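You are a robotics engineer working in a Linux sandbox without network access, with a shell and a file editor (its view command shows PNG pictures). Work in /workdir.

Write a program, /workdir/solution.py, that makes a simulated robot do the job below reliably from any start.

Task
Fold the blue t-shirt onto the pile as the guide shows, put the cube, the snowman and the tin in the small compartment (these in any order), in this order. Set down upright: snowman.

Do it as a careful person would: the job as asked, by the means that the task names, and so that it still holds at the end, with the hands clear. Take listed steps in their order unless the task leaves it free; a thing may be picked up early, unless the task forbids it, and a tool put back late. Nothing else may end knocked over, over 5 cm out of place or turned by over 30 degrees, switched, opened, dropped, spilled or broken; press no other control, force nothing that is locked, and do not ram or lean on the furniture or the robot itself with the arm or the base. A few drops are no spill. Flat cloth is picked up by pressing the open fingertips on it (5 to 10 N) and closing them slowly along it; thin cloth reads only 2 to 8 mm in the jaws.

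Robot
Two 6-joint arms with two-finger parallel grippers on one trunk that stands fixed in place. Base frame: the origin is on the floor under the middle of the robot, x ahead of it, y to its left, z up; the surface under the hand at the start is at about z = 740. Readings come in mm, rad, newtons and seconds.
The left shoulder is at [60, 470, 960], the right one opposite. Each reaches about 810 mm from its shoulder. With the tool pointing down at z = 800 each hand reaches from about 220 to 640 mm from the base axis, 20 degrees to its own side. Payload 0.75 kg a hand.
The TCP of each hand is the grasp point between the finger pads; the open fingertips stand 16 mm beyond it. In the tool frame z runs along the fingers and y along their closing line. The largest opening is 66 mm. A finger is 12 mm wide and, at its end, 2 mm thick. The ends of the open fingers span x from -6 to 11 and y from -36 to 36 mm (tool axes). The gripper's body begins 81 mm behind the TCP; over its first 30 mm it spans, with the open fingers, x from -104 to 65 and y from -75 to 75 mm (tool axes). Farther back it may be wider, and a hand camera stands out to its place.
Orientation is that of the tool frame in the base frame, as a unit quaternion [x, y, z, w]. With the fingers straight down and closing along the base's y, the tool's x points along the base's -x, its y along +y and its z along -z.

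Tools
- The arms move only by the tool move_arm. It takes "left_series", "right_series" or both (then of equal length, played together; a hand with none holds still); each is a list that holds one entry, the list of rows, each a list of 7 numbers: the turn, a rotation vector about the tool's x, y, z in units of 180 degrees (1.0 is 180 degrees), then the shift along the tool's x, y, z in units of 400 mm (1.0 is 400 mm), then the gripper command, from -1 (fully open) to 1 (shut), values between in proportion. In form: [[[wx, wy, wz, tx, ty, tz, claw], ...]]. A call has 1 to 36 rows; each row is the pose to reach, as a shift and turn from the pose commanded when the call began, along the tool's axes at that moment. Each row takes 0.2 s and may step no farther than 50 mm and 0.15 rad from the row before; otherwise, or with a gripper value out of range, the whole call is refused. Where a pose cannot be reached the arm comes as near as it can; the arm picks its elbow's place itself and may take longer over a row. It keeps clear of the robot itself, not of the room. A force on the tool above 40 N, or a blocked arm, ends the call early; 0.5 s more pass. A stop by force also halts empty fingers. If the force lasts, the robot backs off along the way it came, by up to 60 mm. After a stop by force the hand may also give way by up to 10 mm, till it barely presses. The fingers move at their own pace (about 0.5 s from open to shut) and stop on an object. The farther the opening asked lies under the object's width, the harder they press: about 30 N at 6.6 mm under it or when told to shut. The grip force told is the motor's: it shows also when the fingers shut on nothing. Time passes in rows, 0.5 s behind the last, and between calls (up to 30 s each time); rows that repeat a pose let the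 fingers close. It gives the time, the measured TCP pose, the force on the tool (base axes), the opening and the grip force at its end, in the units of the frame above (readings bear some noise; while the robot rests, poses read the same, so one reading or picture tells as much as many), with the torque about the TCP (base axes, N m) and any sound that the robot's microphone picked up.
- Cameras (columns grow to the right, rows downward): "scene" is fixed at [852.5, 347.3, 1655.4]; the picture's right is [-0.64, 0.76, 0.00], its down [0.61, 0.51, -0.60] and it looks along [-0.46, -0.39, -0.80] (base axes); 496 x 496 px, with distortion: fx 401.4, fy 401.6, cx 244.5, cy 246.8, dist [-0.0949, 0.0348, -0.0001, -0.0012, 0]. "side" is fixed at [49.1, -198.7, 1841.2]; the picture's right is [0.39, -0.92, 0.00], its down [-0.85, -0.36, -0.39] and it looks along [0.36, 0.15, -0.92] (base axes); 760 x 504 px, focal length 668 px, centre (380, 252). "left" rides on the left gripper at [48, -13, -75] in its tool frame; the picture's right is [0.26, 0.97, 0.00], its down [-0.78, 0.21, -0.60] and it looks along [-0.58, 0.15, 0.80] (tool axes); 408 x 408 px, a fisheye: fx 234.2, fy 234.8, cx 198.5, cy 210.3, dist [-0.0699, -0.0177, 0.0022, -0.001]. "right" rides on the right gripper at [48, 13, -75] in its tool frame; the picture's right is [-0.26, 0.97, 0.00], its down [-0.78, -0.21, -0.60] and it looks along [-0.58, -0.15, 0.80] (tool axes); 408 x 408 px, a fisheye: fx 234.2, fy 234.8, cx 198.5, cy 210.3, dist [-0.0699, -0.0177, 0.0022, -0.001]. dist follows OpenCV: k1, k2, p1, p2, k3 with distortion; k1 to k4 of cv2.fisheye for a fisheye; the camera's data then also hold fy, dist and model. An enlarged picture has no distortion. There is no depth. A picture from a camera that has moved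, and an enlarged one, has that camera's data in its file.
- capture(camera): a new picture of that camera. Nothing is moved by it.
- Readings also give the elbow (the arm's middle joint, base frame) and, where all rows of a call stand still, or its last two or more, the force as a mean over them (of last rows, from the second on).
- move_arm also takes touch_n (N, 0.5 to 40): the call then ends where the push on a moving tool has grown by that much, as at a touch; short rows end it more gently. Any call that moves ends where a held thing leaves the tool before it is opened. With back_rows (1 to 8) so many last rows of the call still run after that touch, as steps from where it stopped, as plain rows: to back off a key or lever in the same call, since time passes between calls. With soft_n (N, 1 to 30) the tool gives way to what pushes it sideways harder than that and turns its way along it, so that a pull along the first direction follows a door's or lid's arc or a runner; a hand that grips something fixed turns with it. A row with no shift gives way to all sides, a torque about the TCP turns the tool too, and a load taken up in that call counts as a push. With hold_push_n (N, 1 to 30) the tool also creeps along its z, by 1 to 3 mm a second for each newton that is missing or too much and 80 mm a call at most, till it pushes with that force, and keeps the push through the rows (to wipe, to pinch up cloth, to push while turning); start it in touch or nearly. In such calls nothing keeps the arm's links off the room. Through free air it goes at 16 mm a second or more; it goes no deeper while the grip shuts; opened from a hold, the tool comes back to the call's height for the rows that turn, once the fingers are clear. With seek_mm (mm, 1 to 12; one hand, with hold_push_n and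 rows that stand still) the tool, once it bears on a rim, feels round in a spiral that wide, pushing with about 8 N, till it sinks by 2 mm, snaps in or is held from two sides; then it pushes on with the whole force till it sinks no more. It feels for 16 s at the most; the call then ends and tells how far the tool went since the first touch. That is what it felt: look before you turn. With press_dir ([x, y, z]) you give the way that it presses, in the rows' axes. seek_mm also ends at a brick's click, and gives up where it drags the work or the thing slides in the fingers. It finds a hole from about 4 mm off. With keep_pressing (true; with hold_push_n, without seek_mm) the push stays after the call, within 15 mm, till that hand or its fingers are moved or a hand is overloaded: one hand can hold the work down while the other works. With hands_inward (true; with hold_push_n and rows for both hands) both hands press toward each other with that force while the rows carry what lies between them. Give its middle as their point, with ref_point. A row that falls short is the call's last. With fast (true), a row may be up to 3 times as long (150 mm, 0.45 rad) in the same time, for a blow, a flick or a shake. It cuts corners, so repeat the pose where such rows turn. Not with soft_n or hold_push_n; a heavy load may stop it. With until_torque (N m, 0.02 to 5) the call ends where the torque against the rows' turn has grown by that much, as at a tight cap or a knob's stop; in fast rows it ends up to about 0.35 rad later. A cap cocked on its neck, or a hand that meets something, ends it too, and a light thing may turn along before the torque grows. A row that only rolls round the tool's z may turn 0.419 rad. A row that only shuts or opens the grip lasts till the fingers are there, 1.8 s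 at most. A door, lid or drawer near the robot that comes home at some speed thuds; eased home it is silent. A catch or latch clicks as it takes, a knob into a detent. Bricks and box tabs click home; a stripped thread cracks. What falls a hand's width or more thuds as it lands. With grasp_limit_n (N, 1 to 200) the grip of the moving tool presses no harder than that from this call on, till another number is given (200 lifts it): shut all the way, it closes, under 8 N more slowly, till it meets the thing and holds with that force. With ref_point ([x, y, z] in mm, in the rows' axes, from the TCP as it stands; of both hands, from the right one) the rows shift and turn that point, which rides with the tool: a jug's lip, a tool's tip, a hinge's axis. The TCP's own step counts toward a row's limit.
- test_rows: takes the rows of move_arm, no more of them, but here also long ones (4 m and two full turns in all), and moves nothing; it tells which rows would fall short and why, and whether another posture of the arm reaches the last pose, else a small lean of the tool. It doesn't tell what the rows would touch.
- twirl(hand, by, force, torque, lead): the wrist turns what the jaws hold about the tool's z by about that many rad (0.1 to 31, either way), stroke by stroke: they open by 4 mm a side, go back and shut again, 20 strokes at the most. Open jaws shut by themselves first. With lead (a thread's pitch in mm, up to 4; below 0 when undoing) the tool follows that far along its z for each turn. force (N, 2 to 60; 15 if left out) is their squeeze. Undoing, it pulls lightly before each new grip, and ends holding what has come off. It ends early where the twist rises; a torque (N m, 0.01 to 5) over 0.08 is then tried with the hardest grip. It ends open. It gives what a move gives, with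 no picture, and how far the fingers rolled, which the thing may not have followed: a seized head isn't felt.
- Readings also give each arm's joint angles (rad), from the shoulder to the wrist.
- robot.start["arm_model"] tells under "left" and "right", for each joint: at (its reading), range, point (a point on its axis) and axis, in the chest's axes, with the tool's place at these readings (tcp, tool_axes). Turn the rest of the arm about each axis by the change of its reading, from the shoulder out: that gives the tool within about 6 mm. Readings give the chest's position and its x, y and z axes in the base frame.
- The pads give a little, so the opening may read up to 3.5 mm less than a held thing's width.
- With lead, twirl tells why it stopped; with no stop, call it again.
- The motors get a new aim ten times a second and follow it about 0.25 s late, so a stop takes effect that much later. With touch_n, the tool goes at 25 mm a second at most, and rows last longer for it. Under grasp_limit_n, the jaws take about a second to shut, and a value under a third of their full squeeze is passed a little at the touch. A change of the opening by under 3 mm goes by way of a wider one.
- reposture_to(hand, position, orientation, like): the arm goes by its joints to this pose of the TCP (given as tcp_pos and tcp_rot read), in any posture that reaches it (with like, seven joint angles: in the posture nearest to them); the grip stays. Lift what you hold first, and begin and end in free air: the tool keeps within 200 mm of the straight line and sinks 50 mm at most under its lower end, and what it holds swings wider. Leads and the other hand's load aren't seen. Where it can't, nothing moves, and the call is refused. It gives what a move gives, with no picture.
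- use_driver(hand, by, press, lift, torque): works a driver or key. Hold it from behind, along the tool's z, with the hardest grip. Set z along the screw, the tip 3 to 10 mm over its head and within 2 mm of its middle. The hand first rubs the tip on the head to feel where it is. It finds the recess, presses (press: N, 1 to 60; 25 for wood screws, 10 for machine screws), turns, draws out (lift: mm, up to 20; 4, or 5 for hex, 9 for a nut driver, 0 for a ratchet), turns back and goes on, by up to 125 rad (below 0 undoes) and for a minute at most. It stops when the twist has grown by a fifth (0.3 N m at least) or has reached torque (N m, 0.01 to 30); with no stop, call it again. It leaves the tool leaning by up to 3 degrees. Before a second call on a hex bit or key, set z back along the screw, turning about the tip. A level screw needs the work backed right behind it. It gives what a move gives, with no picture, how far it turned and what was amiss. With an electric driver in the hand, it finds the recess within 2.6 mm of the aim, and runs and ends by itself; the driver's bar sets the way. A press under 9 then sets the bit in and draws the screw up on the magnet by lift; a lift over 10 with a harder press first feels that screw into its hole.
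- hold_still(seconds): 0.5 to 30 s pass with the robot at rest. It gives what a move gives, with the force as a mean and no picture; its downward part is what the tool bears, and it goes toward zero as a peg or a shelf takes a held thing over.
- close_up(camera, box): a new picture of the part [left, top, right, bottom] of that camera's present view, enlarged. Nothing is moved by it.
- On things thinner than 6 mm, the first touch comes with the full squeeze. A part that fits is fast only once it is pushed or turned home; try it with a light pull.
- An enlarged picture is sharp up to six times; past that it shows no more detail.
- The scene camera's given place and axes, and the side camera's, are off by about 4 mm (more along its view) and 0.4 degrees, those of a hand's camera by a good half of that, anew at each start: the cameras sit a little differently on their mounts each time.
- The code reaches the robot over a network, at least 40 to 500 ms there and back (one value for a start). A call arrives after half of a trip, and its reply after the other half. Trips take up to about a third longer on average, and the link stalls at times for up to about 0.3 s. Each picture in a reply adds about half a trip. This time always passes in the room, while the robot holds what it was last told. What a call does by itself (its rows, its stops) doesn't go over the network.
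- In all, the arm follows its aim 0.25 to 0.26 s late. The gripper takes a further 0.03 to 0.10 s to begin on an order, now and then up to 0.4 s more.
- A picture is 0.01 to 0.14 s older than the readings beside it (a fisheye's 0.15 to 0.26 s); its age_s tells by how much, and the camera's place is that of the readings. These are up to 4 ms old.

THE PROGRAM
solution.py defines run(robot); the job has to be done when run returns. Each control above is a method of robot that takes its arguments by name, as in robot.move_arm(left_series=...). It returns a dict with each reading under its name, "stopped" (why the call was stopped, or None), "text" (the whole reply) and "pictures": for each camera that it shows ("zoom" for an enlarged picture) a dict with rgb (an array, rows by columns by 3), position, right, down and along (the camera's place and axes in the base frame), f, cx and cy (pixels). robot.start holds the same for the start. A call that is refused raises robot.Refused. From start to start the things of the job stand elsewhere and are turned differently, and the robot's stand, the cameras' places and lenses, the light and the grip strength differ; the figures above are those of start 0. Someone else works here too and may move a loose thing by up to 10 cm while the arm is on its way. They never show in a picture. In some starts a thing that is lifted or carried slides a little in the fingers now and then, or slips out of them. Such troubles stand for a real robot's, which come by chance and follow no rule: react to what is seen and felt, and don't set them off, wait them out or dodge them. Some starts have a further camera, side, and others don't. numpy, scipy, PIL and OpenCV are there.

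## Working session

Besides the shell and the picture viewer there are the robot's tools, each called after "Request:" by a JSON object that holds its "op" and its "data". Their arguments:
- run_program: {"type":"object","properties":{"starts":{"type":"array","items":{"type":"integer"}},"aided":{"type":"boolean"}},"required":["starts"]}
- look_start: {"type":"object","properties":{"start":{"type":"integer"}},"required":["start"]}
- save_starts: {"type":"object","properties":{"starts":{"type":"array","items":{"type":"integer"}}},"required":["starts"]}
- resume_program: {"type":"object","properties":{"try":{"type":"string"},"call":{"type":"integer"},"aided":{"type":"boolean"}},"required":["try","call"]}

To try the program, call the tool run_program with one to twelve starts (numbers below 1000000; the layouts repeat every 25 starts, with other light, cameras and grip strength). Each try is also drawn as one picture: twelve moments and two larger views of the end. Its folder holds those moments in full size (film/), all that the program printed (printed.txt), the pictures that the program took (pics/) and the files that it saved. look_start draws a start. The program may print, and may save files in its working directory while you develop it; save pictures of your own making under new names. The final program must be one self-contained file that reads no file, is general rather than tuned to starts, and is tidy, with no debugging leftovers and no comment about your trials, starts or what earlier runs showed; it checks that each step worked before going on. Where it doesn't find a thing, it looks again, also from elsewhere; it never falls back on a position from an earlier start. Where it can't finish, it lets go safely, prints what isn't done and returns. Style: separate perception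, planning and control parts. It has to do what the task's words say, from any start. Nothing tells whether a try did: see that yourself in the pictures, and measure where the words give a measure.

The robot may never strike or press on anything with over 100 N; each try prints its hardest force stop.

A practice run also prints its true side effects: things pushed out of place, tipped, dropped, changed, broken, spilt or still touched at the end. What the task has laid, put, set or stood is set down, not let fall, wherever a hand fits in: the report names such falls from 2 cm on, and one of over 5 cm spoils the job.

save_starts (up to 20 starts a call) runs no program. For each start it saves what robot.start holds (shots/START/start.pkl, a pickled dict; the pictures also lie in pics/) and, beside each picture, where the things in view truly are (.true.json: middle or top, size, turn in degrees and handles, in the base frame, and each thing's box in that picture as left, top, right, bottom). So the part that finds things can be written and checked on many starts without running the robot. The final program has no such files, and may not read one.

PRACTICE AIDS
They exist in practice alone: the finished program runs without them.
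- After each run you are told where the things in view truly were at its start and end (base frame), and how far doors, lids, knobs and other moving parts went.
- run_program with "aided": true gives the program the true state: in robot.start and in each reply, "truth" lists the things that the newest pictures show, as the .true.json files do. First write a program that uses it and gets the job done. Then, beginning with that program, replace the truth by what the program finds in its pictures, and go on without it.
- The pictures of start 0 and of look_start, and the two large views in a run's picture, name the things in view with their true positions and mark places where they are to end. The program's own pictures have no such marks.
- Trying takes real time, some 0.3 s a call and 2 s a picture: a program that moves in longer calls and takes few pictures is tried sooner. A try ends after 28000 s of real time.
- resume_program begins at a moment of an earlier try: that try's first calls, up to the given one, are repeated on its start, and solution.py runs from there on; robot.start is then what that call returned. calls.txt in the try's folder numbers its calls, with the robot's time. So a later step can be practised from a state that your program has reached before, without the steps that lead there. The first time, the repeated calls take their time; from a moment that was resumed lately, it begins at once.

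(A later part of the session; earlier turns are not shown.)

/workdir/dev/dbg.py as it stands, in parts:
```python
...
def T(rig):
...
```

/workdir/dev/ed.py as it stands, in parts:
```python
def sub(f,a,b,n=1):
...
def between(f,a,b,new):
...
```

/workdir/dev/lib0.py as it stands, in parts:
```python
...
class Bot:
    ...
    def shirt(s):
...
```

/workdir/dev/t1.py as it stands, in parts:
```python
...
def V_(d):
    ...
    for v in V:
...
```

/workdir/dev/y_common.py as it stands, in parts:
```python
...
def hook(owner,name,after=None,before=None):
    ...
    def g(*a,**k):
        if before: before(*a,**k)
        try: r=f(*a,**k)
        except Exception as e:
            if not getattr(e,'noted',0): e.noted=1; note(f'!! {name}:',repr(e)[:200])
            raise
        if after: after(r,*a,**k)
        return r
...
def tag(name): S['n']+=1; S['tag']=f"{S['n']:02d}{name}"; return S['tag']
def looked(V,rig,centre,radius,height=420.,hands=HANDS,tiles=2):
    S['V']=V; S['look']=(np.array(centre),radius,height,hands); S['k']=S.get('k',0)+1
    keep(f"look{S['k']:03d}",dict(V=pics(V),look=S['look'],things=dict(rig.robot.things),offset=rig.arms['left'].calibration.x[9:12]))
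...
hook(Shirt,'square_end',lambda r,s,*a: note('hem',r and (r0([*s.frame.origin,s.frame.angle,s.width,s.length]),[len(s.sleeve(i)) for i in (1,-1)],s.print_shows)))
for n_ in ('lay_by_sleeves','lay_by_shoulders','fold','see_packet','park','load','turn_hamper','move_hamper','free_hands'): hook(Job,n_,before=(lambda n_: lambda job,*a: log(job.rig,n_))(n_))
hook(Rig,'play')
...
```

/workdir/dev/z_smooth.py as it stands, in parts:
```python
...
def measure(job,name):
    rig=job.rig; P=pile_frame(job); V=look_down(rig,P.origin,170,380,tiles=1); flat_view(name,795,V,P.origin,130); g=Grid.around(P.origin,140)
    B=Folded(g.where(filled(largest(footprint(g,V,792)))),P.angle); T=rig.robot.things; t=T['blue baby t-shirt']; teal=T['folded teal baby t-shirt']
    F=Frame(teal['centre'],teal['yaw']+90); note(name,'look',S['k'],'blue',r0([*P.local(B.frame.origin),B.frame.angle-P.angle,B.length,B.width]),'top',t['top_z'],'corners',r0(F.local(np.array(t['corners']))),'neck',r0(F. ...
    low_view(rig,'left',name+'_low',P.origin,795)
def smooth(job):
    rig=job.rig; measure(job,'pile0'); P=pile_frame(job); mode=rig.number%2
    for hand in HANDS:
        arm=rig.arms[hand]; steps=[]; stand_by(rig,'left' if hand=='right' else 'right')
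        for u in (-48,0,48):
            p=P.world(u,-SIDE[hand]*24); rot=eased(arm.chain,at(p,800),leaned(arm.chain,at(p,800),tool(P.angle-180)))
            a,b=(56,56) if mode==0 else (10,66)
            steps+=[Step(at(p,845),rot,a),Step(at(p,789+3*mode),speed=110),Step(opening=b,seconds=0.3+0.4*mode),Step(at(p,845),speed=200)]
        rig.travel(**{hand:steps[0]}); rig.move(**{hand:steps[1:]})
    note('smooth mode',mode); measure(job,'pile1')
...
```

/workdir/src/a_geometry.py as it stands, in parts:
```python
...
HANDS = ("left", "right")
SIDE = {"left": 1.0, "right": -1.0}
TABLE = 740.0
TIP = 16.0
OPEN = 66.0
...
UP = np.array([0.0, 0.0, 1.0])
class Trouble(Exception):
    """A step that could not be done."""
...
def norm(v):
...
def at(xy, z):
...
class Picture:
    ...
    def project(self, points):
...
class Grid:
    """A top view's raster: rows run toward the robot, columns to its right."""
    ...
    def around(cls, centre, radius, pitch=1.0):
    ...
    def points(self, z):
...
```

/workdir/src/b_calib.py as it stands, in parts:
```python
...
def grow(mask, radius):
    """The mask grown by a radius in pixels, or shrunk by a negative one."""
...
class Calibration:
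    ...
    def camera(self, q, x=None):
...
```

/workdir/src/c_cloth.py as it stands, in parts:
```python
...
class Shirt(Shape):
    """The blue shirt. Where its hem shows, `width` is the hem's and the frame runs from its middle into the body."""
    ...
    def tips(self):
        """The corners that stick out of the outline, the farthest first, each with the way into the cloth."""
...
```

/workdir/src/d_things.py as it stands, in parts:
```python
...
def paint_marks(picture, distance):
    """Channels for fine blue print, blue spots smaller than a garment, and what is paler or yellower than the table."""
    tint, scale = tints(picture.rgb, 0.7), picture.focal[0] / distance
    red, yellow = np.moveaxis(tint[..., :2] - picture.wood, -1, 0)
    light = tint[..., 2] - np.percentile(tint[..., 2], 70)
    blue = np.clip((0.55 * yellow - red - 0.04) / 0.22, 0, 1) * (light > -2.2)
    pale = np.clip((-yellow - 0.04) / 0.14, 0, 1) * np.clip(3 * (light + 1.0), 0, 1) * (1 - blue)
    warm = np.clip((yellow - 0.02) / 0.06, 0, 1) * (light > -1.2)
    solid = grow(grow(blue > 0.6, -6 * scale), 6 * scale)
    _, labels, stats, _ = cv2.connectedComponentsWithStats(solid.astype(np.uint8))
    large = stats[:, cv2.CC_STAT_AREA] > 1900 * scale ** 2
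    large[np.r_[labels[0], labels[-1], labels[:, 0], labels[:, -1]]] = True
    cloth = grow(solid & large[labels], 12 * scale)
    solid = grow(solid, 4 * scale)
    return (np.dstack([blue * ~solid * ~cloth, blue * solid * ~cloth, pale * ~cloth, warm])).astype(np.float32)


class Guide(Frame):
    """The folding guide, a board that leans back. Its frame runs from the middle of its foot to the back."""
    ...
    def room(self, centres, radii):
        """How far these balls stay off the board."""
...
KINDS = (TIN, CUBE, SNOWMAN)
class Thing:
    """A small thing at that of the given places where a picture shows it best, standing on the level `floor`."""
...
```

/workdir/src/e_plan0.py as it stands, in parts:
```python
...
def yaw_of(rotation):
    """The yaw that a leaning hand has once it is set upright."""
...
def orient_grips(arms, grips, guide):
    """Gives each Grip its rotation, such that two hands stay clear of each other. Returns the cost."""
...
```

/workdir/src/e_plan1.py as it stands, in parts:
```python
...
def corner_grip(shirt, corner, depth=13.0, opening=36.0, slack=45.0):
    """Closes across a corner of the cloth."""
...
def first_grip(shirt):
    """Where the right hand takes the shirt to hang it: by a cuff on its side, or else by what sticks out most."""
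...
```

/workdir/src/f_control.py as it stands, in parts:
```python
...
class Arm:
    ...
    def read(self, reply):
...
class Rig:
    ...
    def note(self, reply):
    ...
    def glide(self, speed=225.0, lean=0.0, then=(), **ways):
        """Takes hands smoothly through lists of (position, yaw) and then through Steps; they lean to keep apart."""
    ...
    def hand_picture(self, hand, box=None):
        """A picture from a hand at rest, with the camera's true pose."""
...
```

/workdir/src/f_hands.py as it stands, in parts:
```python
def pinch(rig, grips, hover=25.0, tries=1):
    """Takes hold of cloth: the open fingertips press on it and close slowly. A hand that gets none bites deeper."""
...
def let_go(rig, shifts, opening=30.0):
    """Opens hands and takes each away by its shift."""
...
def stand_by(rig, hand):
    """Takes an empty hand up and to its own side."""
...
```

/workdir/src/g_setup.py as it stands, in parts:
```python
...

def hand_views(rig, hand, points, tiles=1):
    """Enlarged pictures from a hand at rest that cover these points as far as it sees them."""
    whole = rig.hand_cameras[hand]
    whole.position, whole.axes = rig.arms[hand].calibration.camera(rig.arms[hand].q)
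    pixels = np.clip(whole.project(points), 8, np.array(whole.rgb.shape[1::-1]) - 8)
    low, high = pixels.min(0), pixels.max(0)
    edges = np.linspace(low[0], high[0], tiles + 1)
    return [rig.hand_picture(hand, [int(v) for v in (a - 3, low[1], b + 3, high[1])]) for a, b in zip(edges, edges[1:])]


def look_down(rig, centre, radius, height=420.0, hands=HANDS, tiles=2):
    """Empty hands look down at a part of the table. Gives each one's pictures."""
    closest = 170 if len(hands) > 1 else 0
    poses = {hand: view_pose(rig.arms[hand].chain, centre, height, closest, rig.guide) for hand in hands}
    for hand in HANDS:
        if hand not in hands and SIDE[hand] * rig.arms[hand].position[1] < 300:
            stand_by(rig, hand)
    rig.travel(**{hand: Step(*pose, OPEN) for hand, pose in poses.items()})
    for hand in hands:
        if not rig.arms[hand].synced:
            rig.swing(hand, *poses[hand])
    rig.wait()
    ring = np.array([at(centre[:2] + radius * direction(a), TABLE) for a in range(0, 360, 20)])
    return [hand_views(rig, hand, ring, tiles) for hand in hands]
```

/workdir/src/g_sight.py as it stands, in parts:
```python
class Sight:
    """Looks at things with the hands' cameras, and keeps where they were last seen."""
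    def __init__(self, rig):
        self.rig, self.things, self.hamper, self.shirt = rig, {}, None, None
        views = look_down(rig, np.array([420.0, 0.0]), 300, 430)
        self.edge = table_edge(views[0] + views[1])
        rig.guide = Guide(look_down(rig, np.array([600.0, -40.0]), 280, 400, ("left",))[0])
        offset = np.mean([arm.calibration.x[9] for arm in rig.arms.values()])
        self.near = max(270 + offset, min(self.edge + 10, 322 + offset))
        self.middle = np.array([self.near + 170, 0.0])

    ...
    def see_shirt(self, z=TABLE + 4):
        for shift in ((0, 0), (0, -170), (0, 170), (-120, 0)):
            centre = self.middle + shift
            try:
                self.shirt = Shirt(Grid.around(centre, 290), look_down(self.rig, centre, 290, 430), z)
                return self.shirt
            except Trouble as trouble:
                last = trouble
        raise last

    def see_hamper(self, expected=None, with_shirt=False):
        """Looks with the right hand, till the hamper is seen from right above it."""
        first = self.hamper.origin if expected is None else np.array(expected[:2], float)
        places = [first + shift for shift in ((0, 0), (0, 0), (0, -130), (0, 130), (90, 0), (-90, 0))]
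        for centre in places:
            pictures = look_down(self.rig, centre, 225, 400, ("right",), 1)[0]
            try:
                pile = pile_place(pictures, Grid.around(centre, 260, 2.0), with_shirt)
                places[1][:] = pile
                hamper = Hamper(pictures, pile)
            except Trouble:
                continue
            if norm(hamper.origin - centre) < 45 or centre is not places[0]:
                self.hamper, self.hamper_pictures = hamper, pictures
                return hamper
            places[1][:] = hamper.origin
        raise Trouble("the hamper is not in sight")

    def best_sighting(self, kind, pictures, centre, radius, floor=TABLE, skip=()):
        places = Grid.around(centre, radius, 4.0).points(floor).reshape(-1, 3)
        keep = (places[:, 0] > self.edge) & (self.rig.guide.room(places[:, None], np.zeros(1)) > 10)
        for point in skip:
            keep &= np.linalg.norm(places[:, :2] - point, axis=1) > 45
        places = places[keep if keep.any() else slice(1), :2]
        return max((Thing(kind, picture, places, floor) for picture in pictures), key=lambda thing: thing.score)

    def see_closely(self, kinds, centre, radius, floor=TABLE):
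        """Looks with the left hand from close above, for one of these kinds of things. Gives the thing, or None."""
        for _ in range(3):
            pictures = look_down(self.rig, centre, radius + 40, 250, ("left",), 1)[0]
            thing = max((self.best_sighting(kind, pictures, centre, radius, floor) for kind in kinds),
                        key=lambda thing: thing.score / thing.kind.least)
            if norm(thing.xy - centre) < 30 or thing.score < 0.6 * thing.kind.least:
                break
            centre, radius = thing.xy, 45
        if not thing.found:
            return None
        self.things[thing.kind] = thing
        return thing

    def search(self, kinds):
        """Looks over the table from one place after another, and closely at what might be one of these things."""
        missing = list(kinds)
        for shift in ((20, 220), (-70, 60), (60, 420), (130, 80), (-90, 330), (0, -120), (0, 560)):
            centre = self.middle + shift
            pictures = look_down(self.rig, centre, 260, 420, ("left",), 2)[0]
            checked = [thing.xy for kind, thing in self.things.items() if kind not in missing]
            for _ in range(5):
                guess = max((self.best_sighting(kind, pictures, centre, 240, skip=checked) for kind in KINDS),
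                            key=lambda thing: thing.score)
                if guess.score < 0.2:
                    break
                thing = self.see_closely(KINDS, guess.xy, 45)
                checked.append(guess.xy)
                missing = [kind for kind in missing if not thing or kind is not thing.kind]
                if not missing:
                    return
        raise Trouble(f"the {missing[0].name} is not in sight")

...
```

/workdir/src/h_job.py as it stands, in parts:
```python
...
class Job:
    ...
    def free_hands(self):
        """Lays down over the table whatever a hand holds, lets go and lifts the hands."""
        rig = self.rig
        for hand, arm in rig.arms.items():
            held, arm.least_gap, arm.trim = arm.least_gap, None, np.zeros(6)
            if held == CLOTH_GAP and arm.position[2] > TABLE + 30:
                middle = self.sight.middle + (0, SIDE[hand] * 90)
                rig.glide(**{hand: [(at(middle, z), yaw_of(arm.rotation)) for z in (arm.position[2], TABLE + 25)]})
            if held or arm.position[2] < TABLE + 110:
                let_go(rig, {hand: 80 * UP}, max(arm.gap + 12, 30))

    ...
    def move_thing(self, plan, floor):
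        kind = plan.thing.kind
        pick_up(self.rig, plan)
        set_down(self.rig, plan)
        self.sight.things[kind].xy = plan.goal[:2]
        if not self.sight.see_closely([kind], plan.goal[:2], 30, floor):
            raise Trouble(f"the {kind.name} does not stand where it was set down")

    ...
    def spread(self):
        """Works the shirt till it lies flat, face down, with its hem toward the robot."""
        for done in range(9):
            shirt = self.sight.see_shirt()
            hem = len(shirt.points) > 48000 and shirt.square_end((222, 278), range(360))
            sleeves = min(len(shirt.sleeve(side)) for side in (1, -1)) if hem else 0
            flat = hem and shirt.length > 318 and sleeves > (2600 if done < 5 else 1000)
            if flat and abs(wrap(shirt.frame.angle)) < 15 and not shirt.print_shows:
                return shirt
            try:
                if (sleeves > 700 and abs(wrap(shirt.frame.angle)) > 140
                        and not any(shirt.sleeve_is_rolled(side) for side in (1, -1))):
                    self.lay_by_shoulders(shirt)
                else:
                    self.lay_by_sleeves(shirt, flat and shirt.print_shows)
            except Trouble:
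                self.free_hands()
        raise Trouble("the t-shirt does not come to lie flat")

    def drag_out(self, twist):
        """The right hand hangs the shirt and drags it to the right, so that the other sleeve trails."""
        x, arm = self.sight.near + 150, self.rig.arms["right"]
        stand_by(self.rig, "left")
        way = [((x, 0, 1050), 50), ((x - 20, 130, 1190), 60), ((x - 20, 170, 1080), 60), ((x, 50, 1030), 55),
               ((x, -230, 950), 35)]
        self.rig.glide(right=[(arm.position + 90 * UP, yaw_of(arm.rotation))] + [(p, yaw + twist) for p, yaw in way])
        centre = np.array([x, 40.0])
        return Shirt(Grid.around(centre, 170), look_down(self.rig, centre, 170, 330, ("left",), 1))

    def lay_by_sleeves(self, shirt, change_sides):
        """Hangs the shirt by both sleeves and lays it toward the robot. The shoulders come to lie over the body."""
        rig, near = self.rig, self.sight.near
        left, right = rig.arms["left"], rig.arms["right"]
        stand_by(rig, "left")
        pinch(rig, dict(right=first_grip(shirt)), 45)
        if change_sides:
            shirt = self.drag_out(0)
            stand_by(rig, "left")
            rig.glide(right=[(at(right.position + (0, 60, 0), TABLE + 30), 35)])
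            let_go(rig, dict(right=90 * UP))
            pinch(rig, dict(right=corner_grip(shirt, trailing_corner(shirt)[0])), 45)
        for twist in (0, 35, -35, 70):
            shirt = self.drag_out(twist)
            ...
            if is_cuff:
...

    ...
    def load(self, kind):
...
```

View /workdir/tmp/m.png

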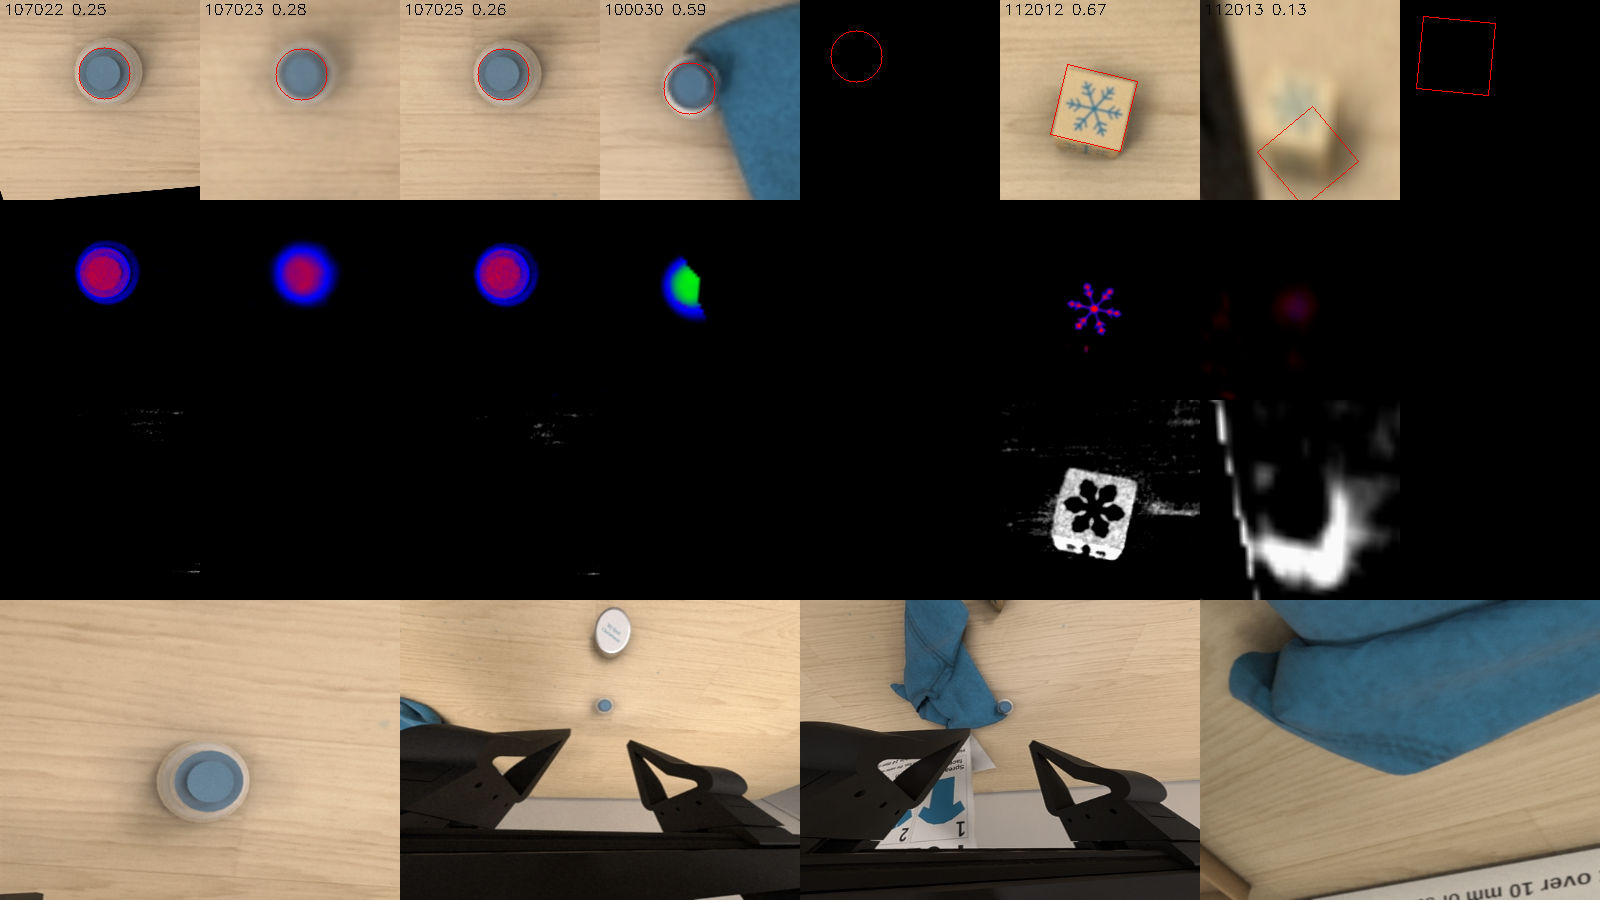

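```bash
cd /workdir; python3 - <<'E'
exec(open('dev/ed.py').read())
f='src/d_things.py'
sub(f,'''    solid = grow(grow(blue > 0.6, -6 * scale), 6 * scale)
''','''    deep = np.clip((-red - 0.19) / 0.12, 0, 1) * (light > -2.2)
    solid = grow(grow(deep > 0.6, -6 * scale), 6 * scale)
''')
sub(f,'''    return (np.dstack([blue * ~solid * ~cloth, blue * solid * ~cloth, pale * ~cloth, warm])).astype(np.float32)''','''    marks = np.dstack([blue * ~solid, deep * solid, pale * (1 - deep), warm]) * ~cloth[..., None]
    return marks.astype(np.float32)''')
sub(f,'cloth = grow(solid & large[labels], 12 * scale)','cloth = grow(solid & large[labels], 8 * scale)')
f='src/g_setup.py'
between(f,'def hand_views','def look_down','''def hand_views(rig, hand, points, tiles=(1, 1)):
    """Enlarged pictures from a hand at rest, in columns and rows, that cover these points as far as it sees them."""
    whole = rig.hand_cameras[hand]
    whole.position, whole.axes = rig.arms[hand].calibration.camera(rig.arms[hand].q)
    size, overlap = np.array(whole.rgb.shape[1::-1]), 3 if tiles[1] == 1 else 16
    pixels = np.clip(whole.project(points), 8, size - 8)
    low, span = pixels.min(0), np.ptp(pixels, axis=0) / tiles
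    boxes = [np.r_[np.maximum(low + cell * span - overlap, 0), np.minimum(low + (cell + 1) * span + overlap, size)]
             for cell in map(np.array, np.ndindex(*tiles))]
    return [rig.hand_picture(hand, [int(v) for v in box]) for box in boxes]


''')
sub(f,'hands=HANDS, tiles=2):','hands=HANDS, tiles=(1, 1)):')
sub(f,'''    for hand in HANDS:
        if hand not in hands and SIDE[hand] * rig.arms[hand].position[1] < 300:''','''    for hand, arm in rig.arms.items():
        if hand not in hands and arm.least_gap is None and SIDE[hand] * arm.position[1] < 300:''')
f='src/g_sight.py'
s=open(f).read()
s=s.replace('("right",), 1)','("right",))').replace('("left",), 1)','("left",))').replace('("left",), 2)','("left",), (2, 2))').replace('look_down(self.rig, centre, 290, 430), z)','look_down(self.rig, centre, 290, 430, HANDS, (2, 1)), z)')
s=s.replace('''                self.shirt = Shirt(Grid.around(centre, 290), look_down(self.rig, centre, 290, 430, HANDS, (2, 1)), z)
''','''                views = look_down(self.rig, centre, 290, 430, HANDS, (2, 1))
                self.shirt = Shirt(Grid.around(centre, 290), views, z)
''')
open(f,'w').write(s)
between(f,'    def best_sighting',None,'''    def best_sighting(self, kind, pictures, centre, radius, floor=TABLE, skip=()):
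        grid = Grid.around(centre, radius, 4.0)
        places = grid.points(floor)
        keep = (places[..., 0] > self.edge) & (self.rig.guide.room(places[..., None, :], np.zeros(1)) > 10)
        for point in skip:
            keep &= np.linalg.norm(places[..., :2] - point, axis=-1) > 45
        keep[0, 0] = True
        return max((Thing(kind, picture, places[keep][:, :2], floor) for picture in pictures),
                   key=lambda thing: thing.score)

    def see_closely(self, kinds, centre, floor=TABLE):
        """Looks with the left hand from close above, for one of these kinds of things. Gives the thing, or None."""
        for _ in range(3):
            pictures = look_down(self.rig, centre, 85, 250, ("left",))[0]
            thing = max((self.best_sighting(kind, pictures, centre, 45, floor) for kind in kinds),
                        key=lambda thing: thing.score / thing.kind.least)
            if norm(thing.xy - centre) < 30 or thing.score < 0.6 * thing.kind.least:
                break
            centre = thing.xy
        if not thing.found:
            return None
        self.things[thing.kind] = thing
        return thing

    def search(self, kinds, first=()):
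        """Looks over the table from one place after another, and closely at what might be one of these things."""
        missing = list(kinds)
        shifts = ((20, 220), (-70, 60), (60, 420), (130, 80), (-90, 330), (0, -120), (0, 560))
        for centre in [*first, *(self.middle + shifts)]:
            pictures = look_down(self.rig, centre, 250, 400, ("left",), (2, 2))[0]
            checked = [thing.xy for kind, thing in self.things.items() if kind not in missing]
            for _ in range(5):
                guess = max((self.best_sighting(kind, pictures, centre, 230, skip=checked) for kind in KINDS),
                            key=lambda thing: thing.score)
                if guess.score < 0.22:
                    break
                thing = self.see_closely(KINDS, guess.xy)
                checked.append(guess.xy)
                missing = [kind for kind in missing if not thing or kind is not thing.kind]
                if not missing:
                    return
        raise Trouble(f"the {missing[0].name} is not in sight")

    def see_thing(self, kind):
        last = self.things[kind]
        if not self.see_closely([kind], last.xy, last.floor):
            self.search([kind], [last.xy])
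        return self.things[kind]


''')
f='src/h_job.py'
s=open(f).read().replace('("left",), 1)','("left",))').replace('plan.goal[:2], 30, floor','plan.goal[:2], floor'); open(f,'w').write(s)
sub(f,'''            try:
                if (sleeves > 700''','''            try:
                if norm(shirt.points.mean(0) - self.sight.middle) > 110 and done:
                    self.bring_to_middle(shirt)
                elif (sleeves > 700''')
sub(f,'''    def drag_out(self, twist):''','''    def bring_to_middle(self, shirt):
        """The hand that reaches it best takes the shirt by a corner and draws it to the middle."""
        choices = [(hand, corner_grip(shirt, tip, 15.0, 46.0)) for hand in HANDS for tip, _ in shirt.tips()]
        hand, grip = min(choices, key=lambda choice: orient_grips(self.rig.arms, dict([choice]), self.rig.guide))
        stand_by(self.rig, OTHER[hand])
        pinch(self.rig, {hand: grip}, 45)
        yaw, goal = yaw_of(grip.rotation), self.sight.middle + (0, -SIDE[hand] * 40)
        self.rig.glide(**{hand: [(at(grip.point, 960), yaw), (at(goal, 1000), yaw), (at(goal - (70, 0), 790), yaw)]})
        let_go(self.rig, {hand: 80 * UP})

    def drag_out(self, twist):''')
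sub(f,'''        pinch(rig, dict(right=first_grip(shirt)), 45)
''','''        grips = dict(right=first_grip(shirt))
        if orient_grips(rig.arms, grips, rig.guide) > 250:
            return self.bring_to_middle(shirt)
        pinch(rig, grips, 45)
''')
sub('src/a_geometry.py','TABLE = 740.0\n','OTHER = {"left": "right", "right": "left"}\nTABLE = 740.0\n')
sub('dev/y_common.py',"e.noted=1; note(f'!! {name}:',repr(e)[:200])","""
                e.noted=1; note(f'!! {name}:',repr(e)[:200]); S['bad']=S.get('bad',0)+1
                if S['bad']>S.get('most',5) or S.get('tops',0)>S.get('most_tops',13): raise RuntimeError('too many troubles')""")
sub('dev/y_common.py',"def looked(V,rig,centre,radius,height=420.,hands=HANDS,tiles=2):","def looked(V,rig,centre,radius,height=420.,hands=HANDS,tiles=2):\n    if S.get('tops',0)>S.get('most_tops',14): raise RuntimeError('too many rounds')")
sub('dev/y_common.py',"'lay_by_sleeves',","'bring_to_middle','lay_by_sleeves',")
sub('dev/z_smooth.py','170,380,tiles=1)','170,380)')
E
cat > dev/v16.py <<'E'
exec(open('dev/t1.py').read()); import collections
run=sys.argv[1]; res=collections.defaultdict(list)
for d in sorted(glob.glob(f'runs/{run}_start*')):
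    fs=sorted(glob.glob(d+'/look*.pkl')); Gd=Guide(V_(pickle.load(open(fs[1],'rb')))[0]); me=type('S',(),dict(edge=170,things={},rig=type('R',(),dict(guide=Gd))))
    for f in fs[3:int(sys.argv[2])]:
        D=pickle.load(open(f,'rb')); c,r,h,hands=D['look']
        if hands!=('left',) or r>100: continue
        for k in KINDS:
            t=D['things'][k.name]; T=Sight.best_sighting(me,k,V_(D)[0],c,45,t['foot_top_z'][0]); e=T.xy-t['centre'][:2]; inside=norm(c-t['centre'][:2])<40
            res[k.name,'hit' if norm(e)<25 and inside else 'miss' if inside else 'none'].append((round(float(T.score),2),d[-3:]+f[-7:-4]))
for k in sorted(res): v=sorted(res[k]); print(k,len(v),(v[:5] if k[1]=='hit' else v[::-1][:4]),'med',v[len(v)//2][0])
E
python3 dev/v16.py 017 26; ./build.sh dev/y_common.py dev/z_smooth.py
```

```text
('cube', 'hit') 36 [(0.7, '112012'), (0.79, '107013'), (0.87, '118017'), (0.88, '118016'), (0.88, '118021')] med 1.08
('cube', 'none') 52 [(0.16, '116006'), (0.1, '112022'), (0.08, '112020'), (0.07, '107011')] med 0.02
('snowman', 'hit') 23 [(1.08, '107022'), (1.09, '107025'), (1.09, '110007'), (1.11, '104012'), (1.11, '107007')] med 1.12
('snowman', 'none') 65 [(0.27, '123017'), (0.27, '123006'), (0.27, '118008'), (0.27, '116024')] med 0.05
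('tin', 'hit') 19 [(0.99, '100014'), (0.99, '102017'), (0.99, '108021'), (0.99, '110006'), (1.0, '100006')] med 1.0
('tin', 'none') 69 [(0.31, '112020'), (0.19, '123007'), (0.19, '118017'), (0.19, '116016')] med 0.16
2201 solution.py
```

```bash
cd /workdir && ls && wc -l src/*.py dev/y_common.py dev/z_smooth.py dev/dbg.py && cat build.sh && ls runs | tail -30
```

```text
__pycache__
build.sh
cache
dev
pics
runs
shots
solution.py
src
start0
tmp
   278 src/a_geometry.py
   156 src/b_calib.py
   157 src/c_cloth.py
   212 src/d_things.py
   226 src/e_plan0.py
   252 src/e_plan1.py
   237 src/f_control.py
   130 src/f_hands.py
    69 src/g_setup.py
    95 src/g_sight.py
   254 src/h_job.py
    49 dev/y_common.py
    33 dev/z_smooth.py
    53 dev/dbg.py
  2201 total
#!/bin/bash
cd /workdir
if [ -n "$1" ]; then cat src/*.py dev/dbg.py "$@" > solution.py; else cat src/*.py > solution.py; fi
python3 -m py_compile solution.py && wc -l solution.py
015_start53
015_start70
015_start72
015_start78
015_start95
015_start97
016_start100
016_start101
016_start102
016_start104
016_start107
016_start108
016_start110
016_start111
016_start112
016_start116
016_start118
016_start123
017_start100
017_start101
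017_start102
017_start104
017_start107
017_start108
017_start110
017_start111
017_start112
017_start116
017_start118
017_start123
```

```bash
cd /workdir && cat src/h_job.py
```

```text
# ======================================================================================================================
# The job
# ======================================================================================================================

class Job:
    WORK_LEFT, WORK_RIGHT = 290.0, -245.0

    def __init__(self, rig):
        self.rig, self.sight = rig, None
        self.home, self.stacked, self.loaded = None, False, []

    def survey(self):
        map_table(self.rig)
        for hand in HANDS:
            calibrate(self.rig, hand)
            stand_by(self.rig, hand)
        self.sight = Sight(self.rig)
        self.sight.see_shirt()
        self.sight.see_hamper(self.sight.middle + (30, -380))
        self.sight.search(KINDS)

    def attempt(self, step, *arguments, tries=3):
        """Tries a step again, with free hands, as long as it runs into trouble."""
        for left in range(tries - 1, -1, -1):
            try:
                return step(*arguments)
            except Trouble:
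                self.free_hands()
                if not left:
                    raise

    def free_hands(self):
        """Lays down over the table whatever a hand holds, lets go and lifts the hands."""
        rig = self.rig
        for hand, arm in rig.arms.items():
            held, arm.least_gap, arm.trim = arm.least_gap, None, np.zeros(6)
            if held == CLOTH_GAP and arm.position[2] > TABLE + 30:
                middle = self.sight.middle + (0, SIDE[hand] * 90)
                rig.glide(**{hand: [(at(middle, z), yaw_of(arm.rotation)) for z in (arm.position[2], TABLE + 25)]})
            if held or arm.position[2] < TABLE + 110:
                let_go(rig, {hand: 80 * UP}, max(arm.gap + 12, 30))

    # Making room

    def clear_table(self):
        """Moves the small things and the hamper aside, as far as they are where the shirt is to be spread."""
        sight, shoulder = self.sight, self.rig.arms["left"].chain.shoulder[:2]
        for kind in sorted(KINDS, key=lambda kind: norm(sight.things[kind].xy - shoulder)):
            self.attempt(self.park, kind, tries=4)
        self.attempt(self.make_hamper_room)

    def park(self, kind):
        sight, chain = self.sight, self.rig.arms["left"].chain
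        if sight.see_thing(kind).xy[1] > self.WORK_LEFT:
            return
        grid, obstacles = Grid((180, 680), (280, 660), 2.0), sight.obstacles(kind)
        pictures = look_down(self.rig, np.array([sight.middle[0], 460.0]), 240, 420, ("left",))[0]
        spots = parking_spots(chain, wood_mask(*grid.view(pictures, TABLE)), grid, obstacles, sight.edge + 55)
        if not spots:
            raise Trouble(f"there is no free place for the {kind.name}")
        self.move_thing(Transfer(chain, sight.see_thing(kind), spots, obstacles), TABLE)

    def move_thing(self, plan, floor):
        kind = plan.thing.kind
        pick_up(self.rig, plan)
        set_down(self.rig, plan)
        self.sight.things[kind].xy = plan.goal[:2]
        if not self.sight.see_closely([kind], plan.goal[:2], floor):
            raise Trouble(f"the {kind.name} does not stand where it was set down")

    def make_hamper_room(self):
        hamper = self.sight.see_hamper()
        intrusion = hamper.world(*Hamper.rim(20.0)[0].T)[:, 1].max() - self.WORK_RIGHT
        if intrusion > 0:
            self.move_hamper([(hamper.origin[0], hamper.origin[1] - intrusion - 25, wrap(hamper.angle))])

    def move_hamper(self, poses):
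        """Slides the hamper on from where it was just seen, and checks that it got there."""
        hamper = self.sight.hamper
        hamper.angle = wrap(hamper.angle - 90) + 90
        self.home = self.home or (*hamper.origin, hamper.angle)
        slide_hamper(self.rig, hamper, poses)
        hamper = self.sight.see_hamper(poses[-1], self.stacked)
        if norm(hamper.origin - poses[-1][:2]) > 20 or abs(wrap(hamper.angle - poses[-1][2])) > 10:
            raise Trouble("the hamper did not follow the hand")

    def turn_hamper(self, goal, lane):
        """Takes the hamper to a pose; it is turned round on the way, with its middle no farther left than `lane`."""
        hamper = self.sight.see_hamper(with_shirt=self.stacked)
        angle, poses = wrap(hamper.angle - 90) + 90, [goal]
        if abs(angle - goal[2]) > 45:
            place = max(405.0, self.sight.edge + 150), min(hamper.origin[1], goal[1], lane)
            poses = [(*place, angle), (*place, goal[2]), (goal[0], place[1], goal[2]), goal]
        self.move_hamper(poses)

    # Spreading the shirt

    def spread(self):
        """Works the shirt till it lies flat, face down, with its hem toward the robot."""
        for done in range(9):
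            shirt = self.sight.see_shirt()
            hem = len(shirt.points) > 48000 and shirt.square_end((222, 278), range(360))
            sleeves = min(len(shirt.sleeve(side)) for side in (1, -1)) if hem else 0
            flat = hem and shirt.length > 318 and sleeves > (2600 if done < 5 else 1000)
            if flat and abs(wrap(shirt.frame.angle)) < 15 and not shirt.print_shows:
                return shirt
            try:
                if norm(shirt.points.mean(0) - self.sight.middle) > 110 and done:
                    self.bring_to_middle(shirt)
                elif (sleeves > 700 and abs(wrap(shirt.frame.angle)) > 140
                        and not any(shirt.sleeve_is_rolled(side) for side in (1, -1))):
                    self.lay_by_shoulders(shirt)
                else:
                    self.lay_by_sleeves(shirt, flat and shirt.print_shows)
            except Trouble:
                self.free_hands()
        raise Trouble("the t-shirt does not come to lie flat")

    def bring_to_middle(self, shirt):
        """The hand that reaches it best takes the shirt by a corner and draws it to the middle."""
        choices = [(hand, corner_grip(shirt, tip, 15.0, 46.0)) for hand in HANDS for tip, _ in shirt.tips()]
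        hand, grip = min(choices, key=lambda choice: orient_grips(self.rig.arms, dict([choice]), self.rig.guide))
        stand_by(self.rig, OTHER[hand])
        pinch(self.rig, {hand: grip}, 45)
        yaw, goal = yaw_of(grip.rotation), self.sight.middle + (0, -SIDE[hand] * 40)
        self.rig.glide(**{hand: [(at(grip.point, 960), yaw), (at(goal, 1000), yaw), (at(goal - (70, 0), 790), yaw)]})
        let_go(self.rig, {hand: 80 * UP})

    def drag_out(self, twist):
        """The right hand hangs the shirt and drags it to the right, so that the other sleeve trails."""
        x, arm = self.sight.near + 150, self.rig.arms["right"]
        stand_by(self.rig, "left")
        way = [((x, 0, 1050), 50), ((x - 20, 130, 1190), 60), ((x - 20, 170, 1080), 60), ((x, 50, 1030), 55),
               ((x, -230, 950), 35)]
        self.rig.glide(right=[(arm.position + 90 * UP, yaw_of(arm.rotation))] + [(p, yaw + twist) for p, yaw in way])
        centre = np.array([x, 40.0])
        return Shirt(Grid.around(centre, 170), look_down(self.rig, centre, 170, 330, ("left",)))

    def lay_by_sleeves(self, shirt, change_sides):
        """Hangs the shirt by both sleeves and lays it toward the robot. The shoulders come to lie over the body."""
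        rig, near = self.rig, self.sight.near
        left, right = rig.arms["left"], rig.arms["right"]
        stand_by(rig, "left")
        grips = dict(right=first_grip(shirt))
        if orient_grips(rig.arms, grips, rig.guide) > 250:
            return self.bring_to_middle(shirt)
        pinch(rig, grips, 45)
        if change_sides:
            shirt = self.drag_out(0)
            stand_by(rig, "left")
            rig.glide(right=[(at(right.position + (0, 60, 0), TABLE + 30), 35)])
            let_go(rig, dict(right=90 * UP))
            pinch(rig, dict(right=corner_grip(shirt, trailing_corner(shirt)[0])), 45)
        for twist in (0, 35, -35, 70):
            shirt = self.drag_out(twist)
            corner, is_cuff = trailing_corner(shirt)
            if is_cuff:
                break
        pinch(rig, dict(left=corner_grip(shirt, corner)), tries=2)
        span = min(norm(left.position - right.position) + 30, 290)
        rig.glide(lean=15, left=[(left.position + 60 * UP, yaw_of(left.rotation)), ((near + 270, span / 2, 1040), -60)],
                  right=[(right.position + 40 * UP, 35 + twist), ((near + 270, -span / 2, 1040), 60 + twist)])
        span = stretch(rig, 430)
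        rig.glide(lean=15, **abreast(rig, [(near + 320, 0, 990), (near + 180, 0, 830), (near + 50, 0, 756)], span))
        let_go(rig, {hand: np.array([0, SIDE[hand] * 15, 60]) for hand in HANDS}, 35)

    def lay_by_shoulders(self, shirt):
        """Hangs the shirt by its shoulders and lays it away from the robot, hem first."""
        rig, near = self.rig, self.sight.near
        pinch(rig, shoulder_grips(shirt), tries=2)
        span = min(norm(rig.arms["left"].position - rig.arms["right"].position), 265)
        ways = abreast(rig, [(near + 100, 0, 1000), (near + 5, 0, 1100)], span)
        rig.glide(**{hand: [(arm.position + 50 * UP, yaw_of(arm.rotation))] + ways[hand]
                     for hand, arm in rig.arms.items()})
        span = stretch(rig, span + 50, 6)
        stations = [(near - 25, 0, 1060), (near + 60, 0, 1000), (near + 190, 0, 830), (near + 280, 0, 750)]
        rig.glide(**abreast(rig, stations, span))
        lay_off(rig, {hand: direction(0) for hand in HANDS}, 28)

    # Folding it

    def fold(self):
        """Spreads the shirt, folds its sides in and then folds it along its length. Gives the packet."""
        shirt = self.spread()
        frame, width = shirt.frame, shirt.width
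        for side, hand, height in ((1, "left", 12), (-1, "right", 17)):
            for _ in range(3):
                grip = cuff_grip(shirt, side)
                pinch(self.rig, {hand: grip}, tries=2)
                self.rig.move(**{hand: side_fold_steps(self.rig.arms[hand], frame, grip, side, height)})
                lay_off(self.rig, {hand: -side * frame.across}, 32)
                shirt = self.sight.see_shirt()
                shirt.set_frame(frame)
                shirt.width = width
                if len(shirt.sleeve(side)) < 300:
                    break
        if not 140 < shirt.centre_on_sides(15, 280) < 188:
            raise Trouble("the t-shirt's sides do not lie folded in")
        shirt.length, grips = shirt.u.max(), collar_grips(shirt)
        pinch(self.rig, grips, tries=2)
        self.rig.move(**length_fold_steps(self.rig.arms, shirt, grips))
        lay_off(self.rig, {hand: -shirt.frame.along for hand in HANDS}, 36)
        return self.see_packet(shirt.frame)

    def see_packet(self, frame):
        packet = self.sight.see_shirt(TABLE + 10)
        packet.set_frame(frame)
        packet.centre_on_sides(packet.u.min() + 25, packet.u.max() - 45)
        if not (150 < np.ptp(packet.u) < 205 and 140 < np.ptp(packet.v) < 195):
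            raise Trouble("the t-shirt does not lie folded to the pile's size")
        return packet

    def stack(self):
        """Folds the shirt, brings the hamper beside it and lays it on the pile."""
        rig, sight = self.rig, self.sight
        self.clear_table()
        packet = self.fold()
        right_edge = packet.points[:, 1].min()
        self.attempt(self.turn_hamper, (max(372.0, sight.near + 90), right_edge - 145, 180.0), right_edge - 215)
        pile = pile_on(sight.hamper, sight.hamper_pictures)
        self.pile = sight.hamper.local(pile.frame.origin), pile.frame.angle - sight.hamper.angle
        carry = Carry(self.see_packet(packet.frame))
        pinch(rig, carry.grips, 40, 2)
        rig.move(**carry.steps(rig.arms, pile.frame, TABLE, Hamper.PILE_TOP))
        draw_out(rig, {hand: -SIDE[hand] * pile.frame.across for hand in HANDS}, 46, Carry.BITE + 8)
        self.stacked, sight.shirt = True, None

    # Filling the small compartment

    def load(self, kind):
        sight = self.sight
        spot = compartment_spot(sight.see_hamper(with_shirt=True), kind)
        thing = sight.see_thing(kind)
        self.move_thing(Transfer(self.rig.arms["left"].chain, thing, [spot], sight.obstacles(kind)), Hamper.FLOOR)
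        self.loaded.append(kind)

    def do(self):
        self.survey()
        self.attempt(self.stack)
        self.attempt(self.turn_hamper, (max(425.0, self.sight.edge + 165), 0.0, 180.0), 0.0)
        self.smooth()
        for kind in KINDS:
            self.attempt(self.load, kind, tries=4)
        self.attempt(self.turn_hamper, self.home, -250.0)

    def smooth(self):
        pass


def run(robot):
    job = Job(Rig(robot))
    job.do()
    for hand in HANDS:
        stand_by(job.rig, hand)
```

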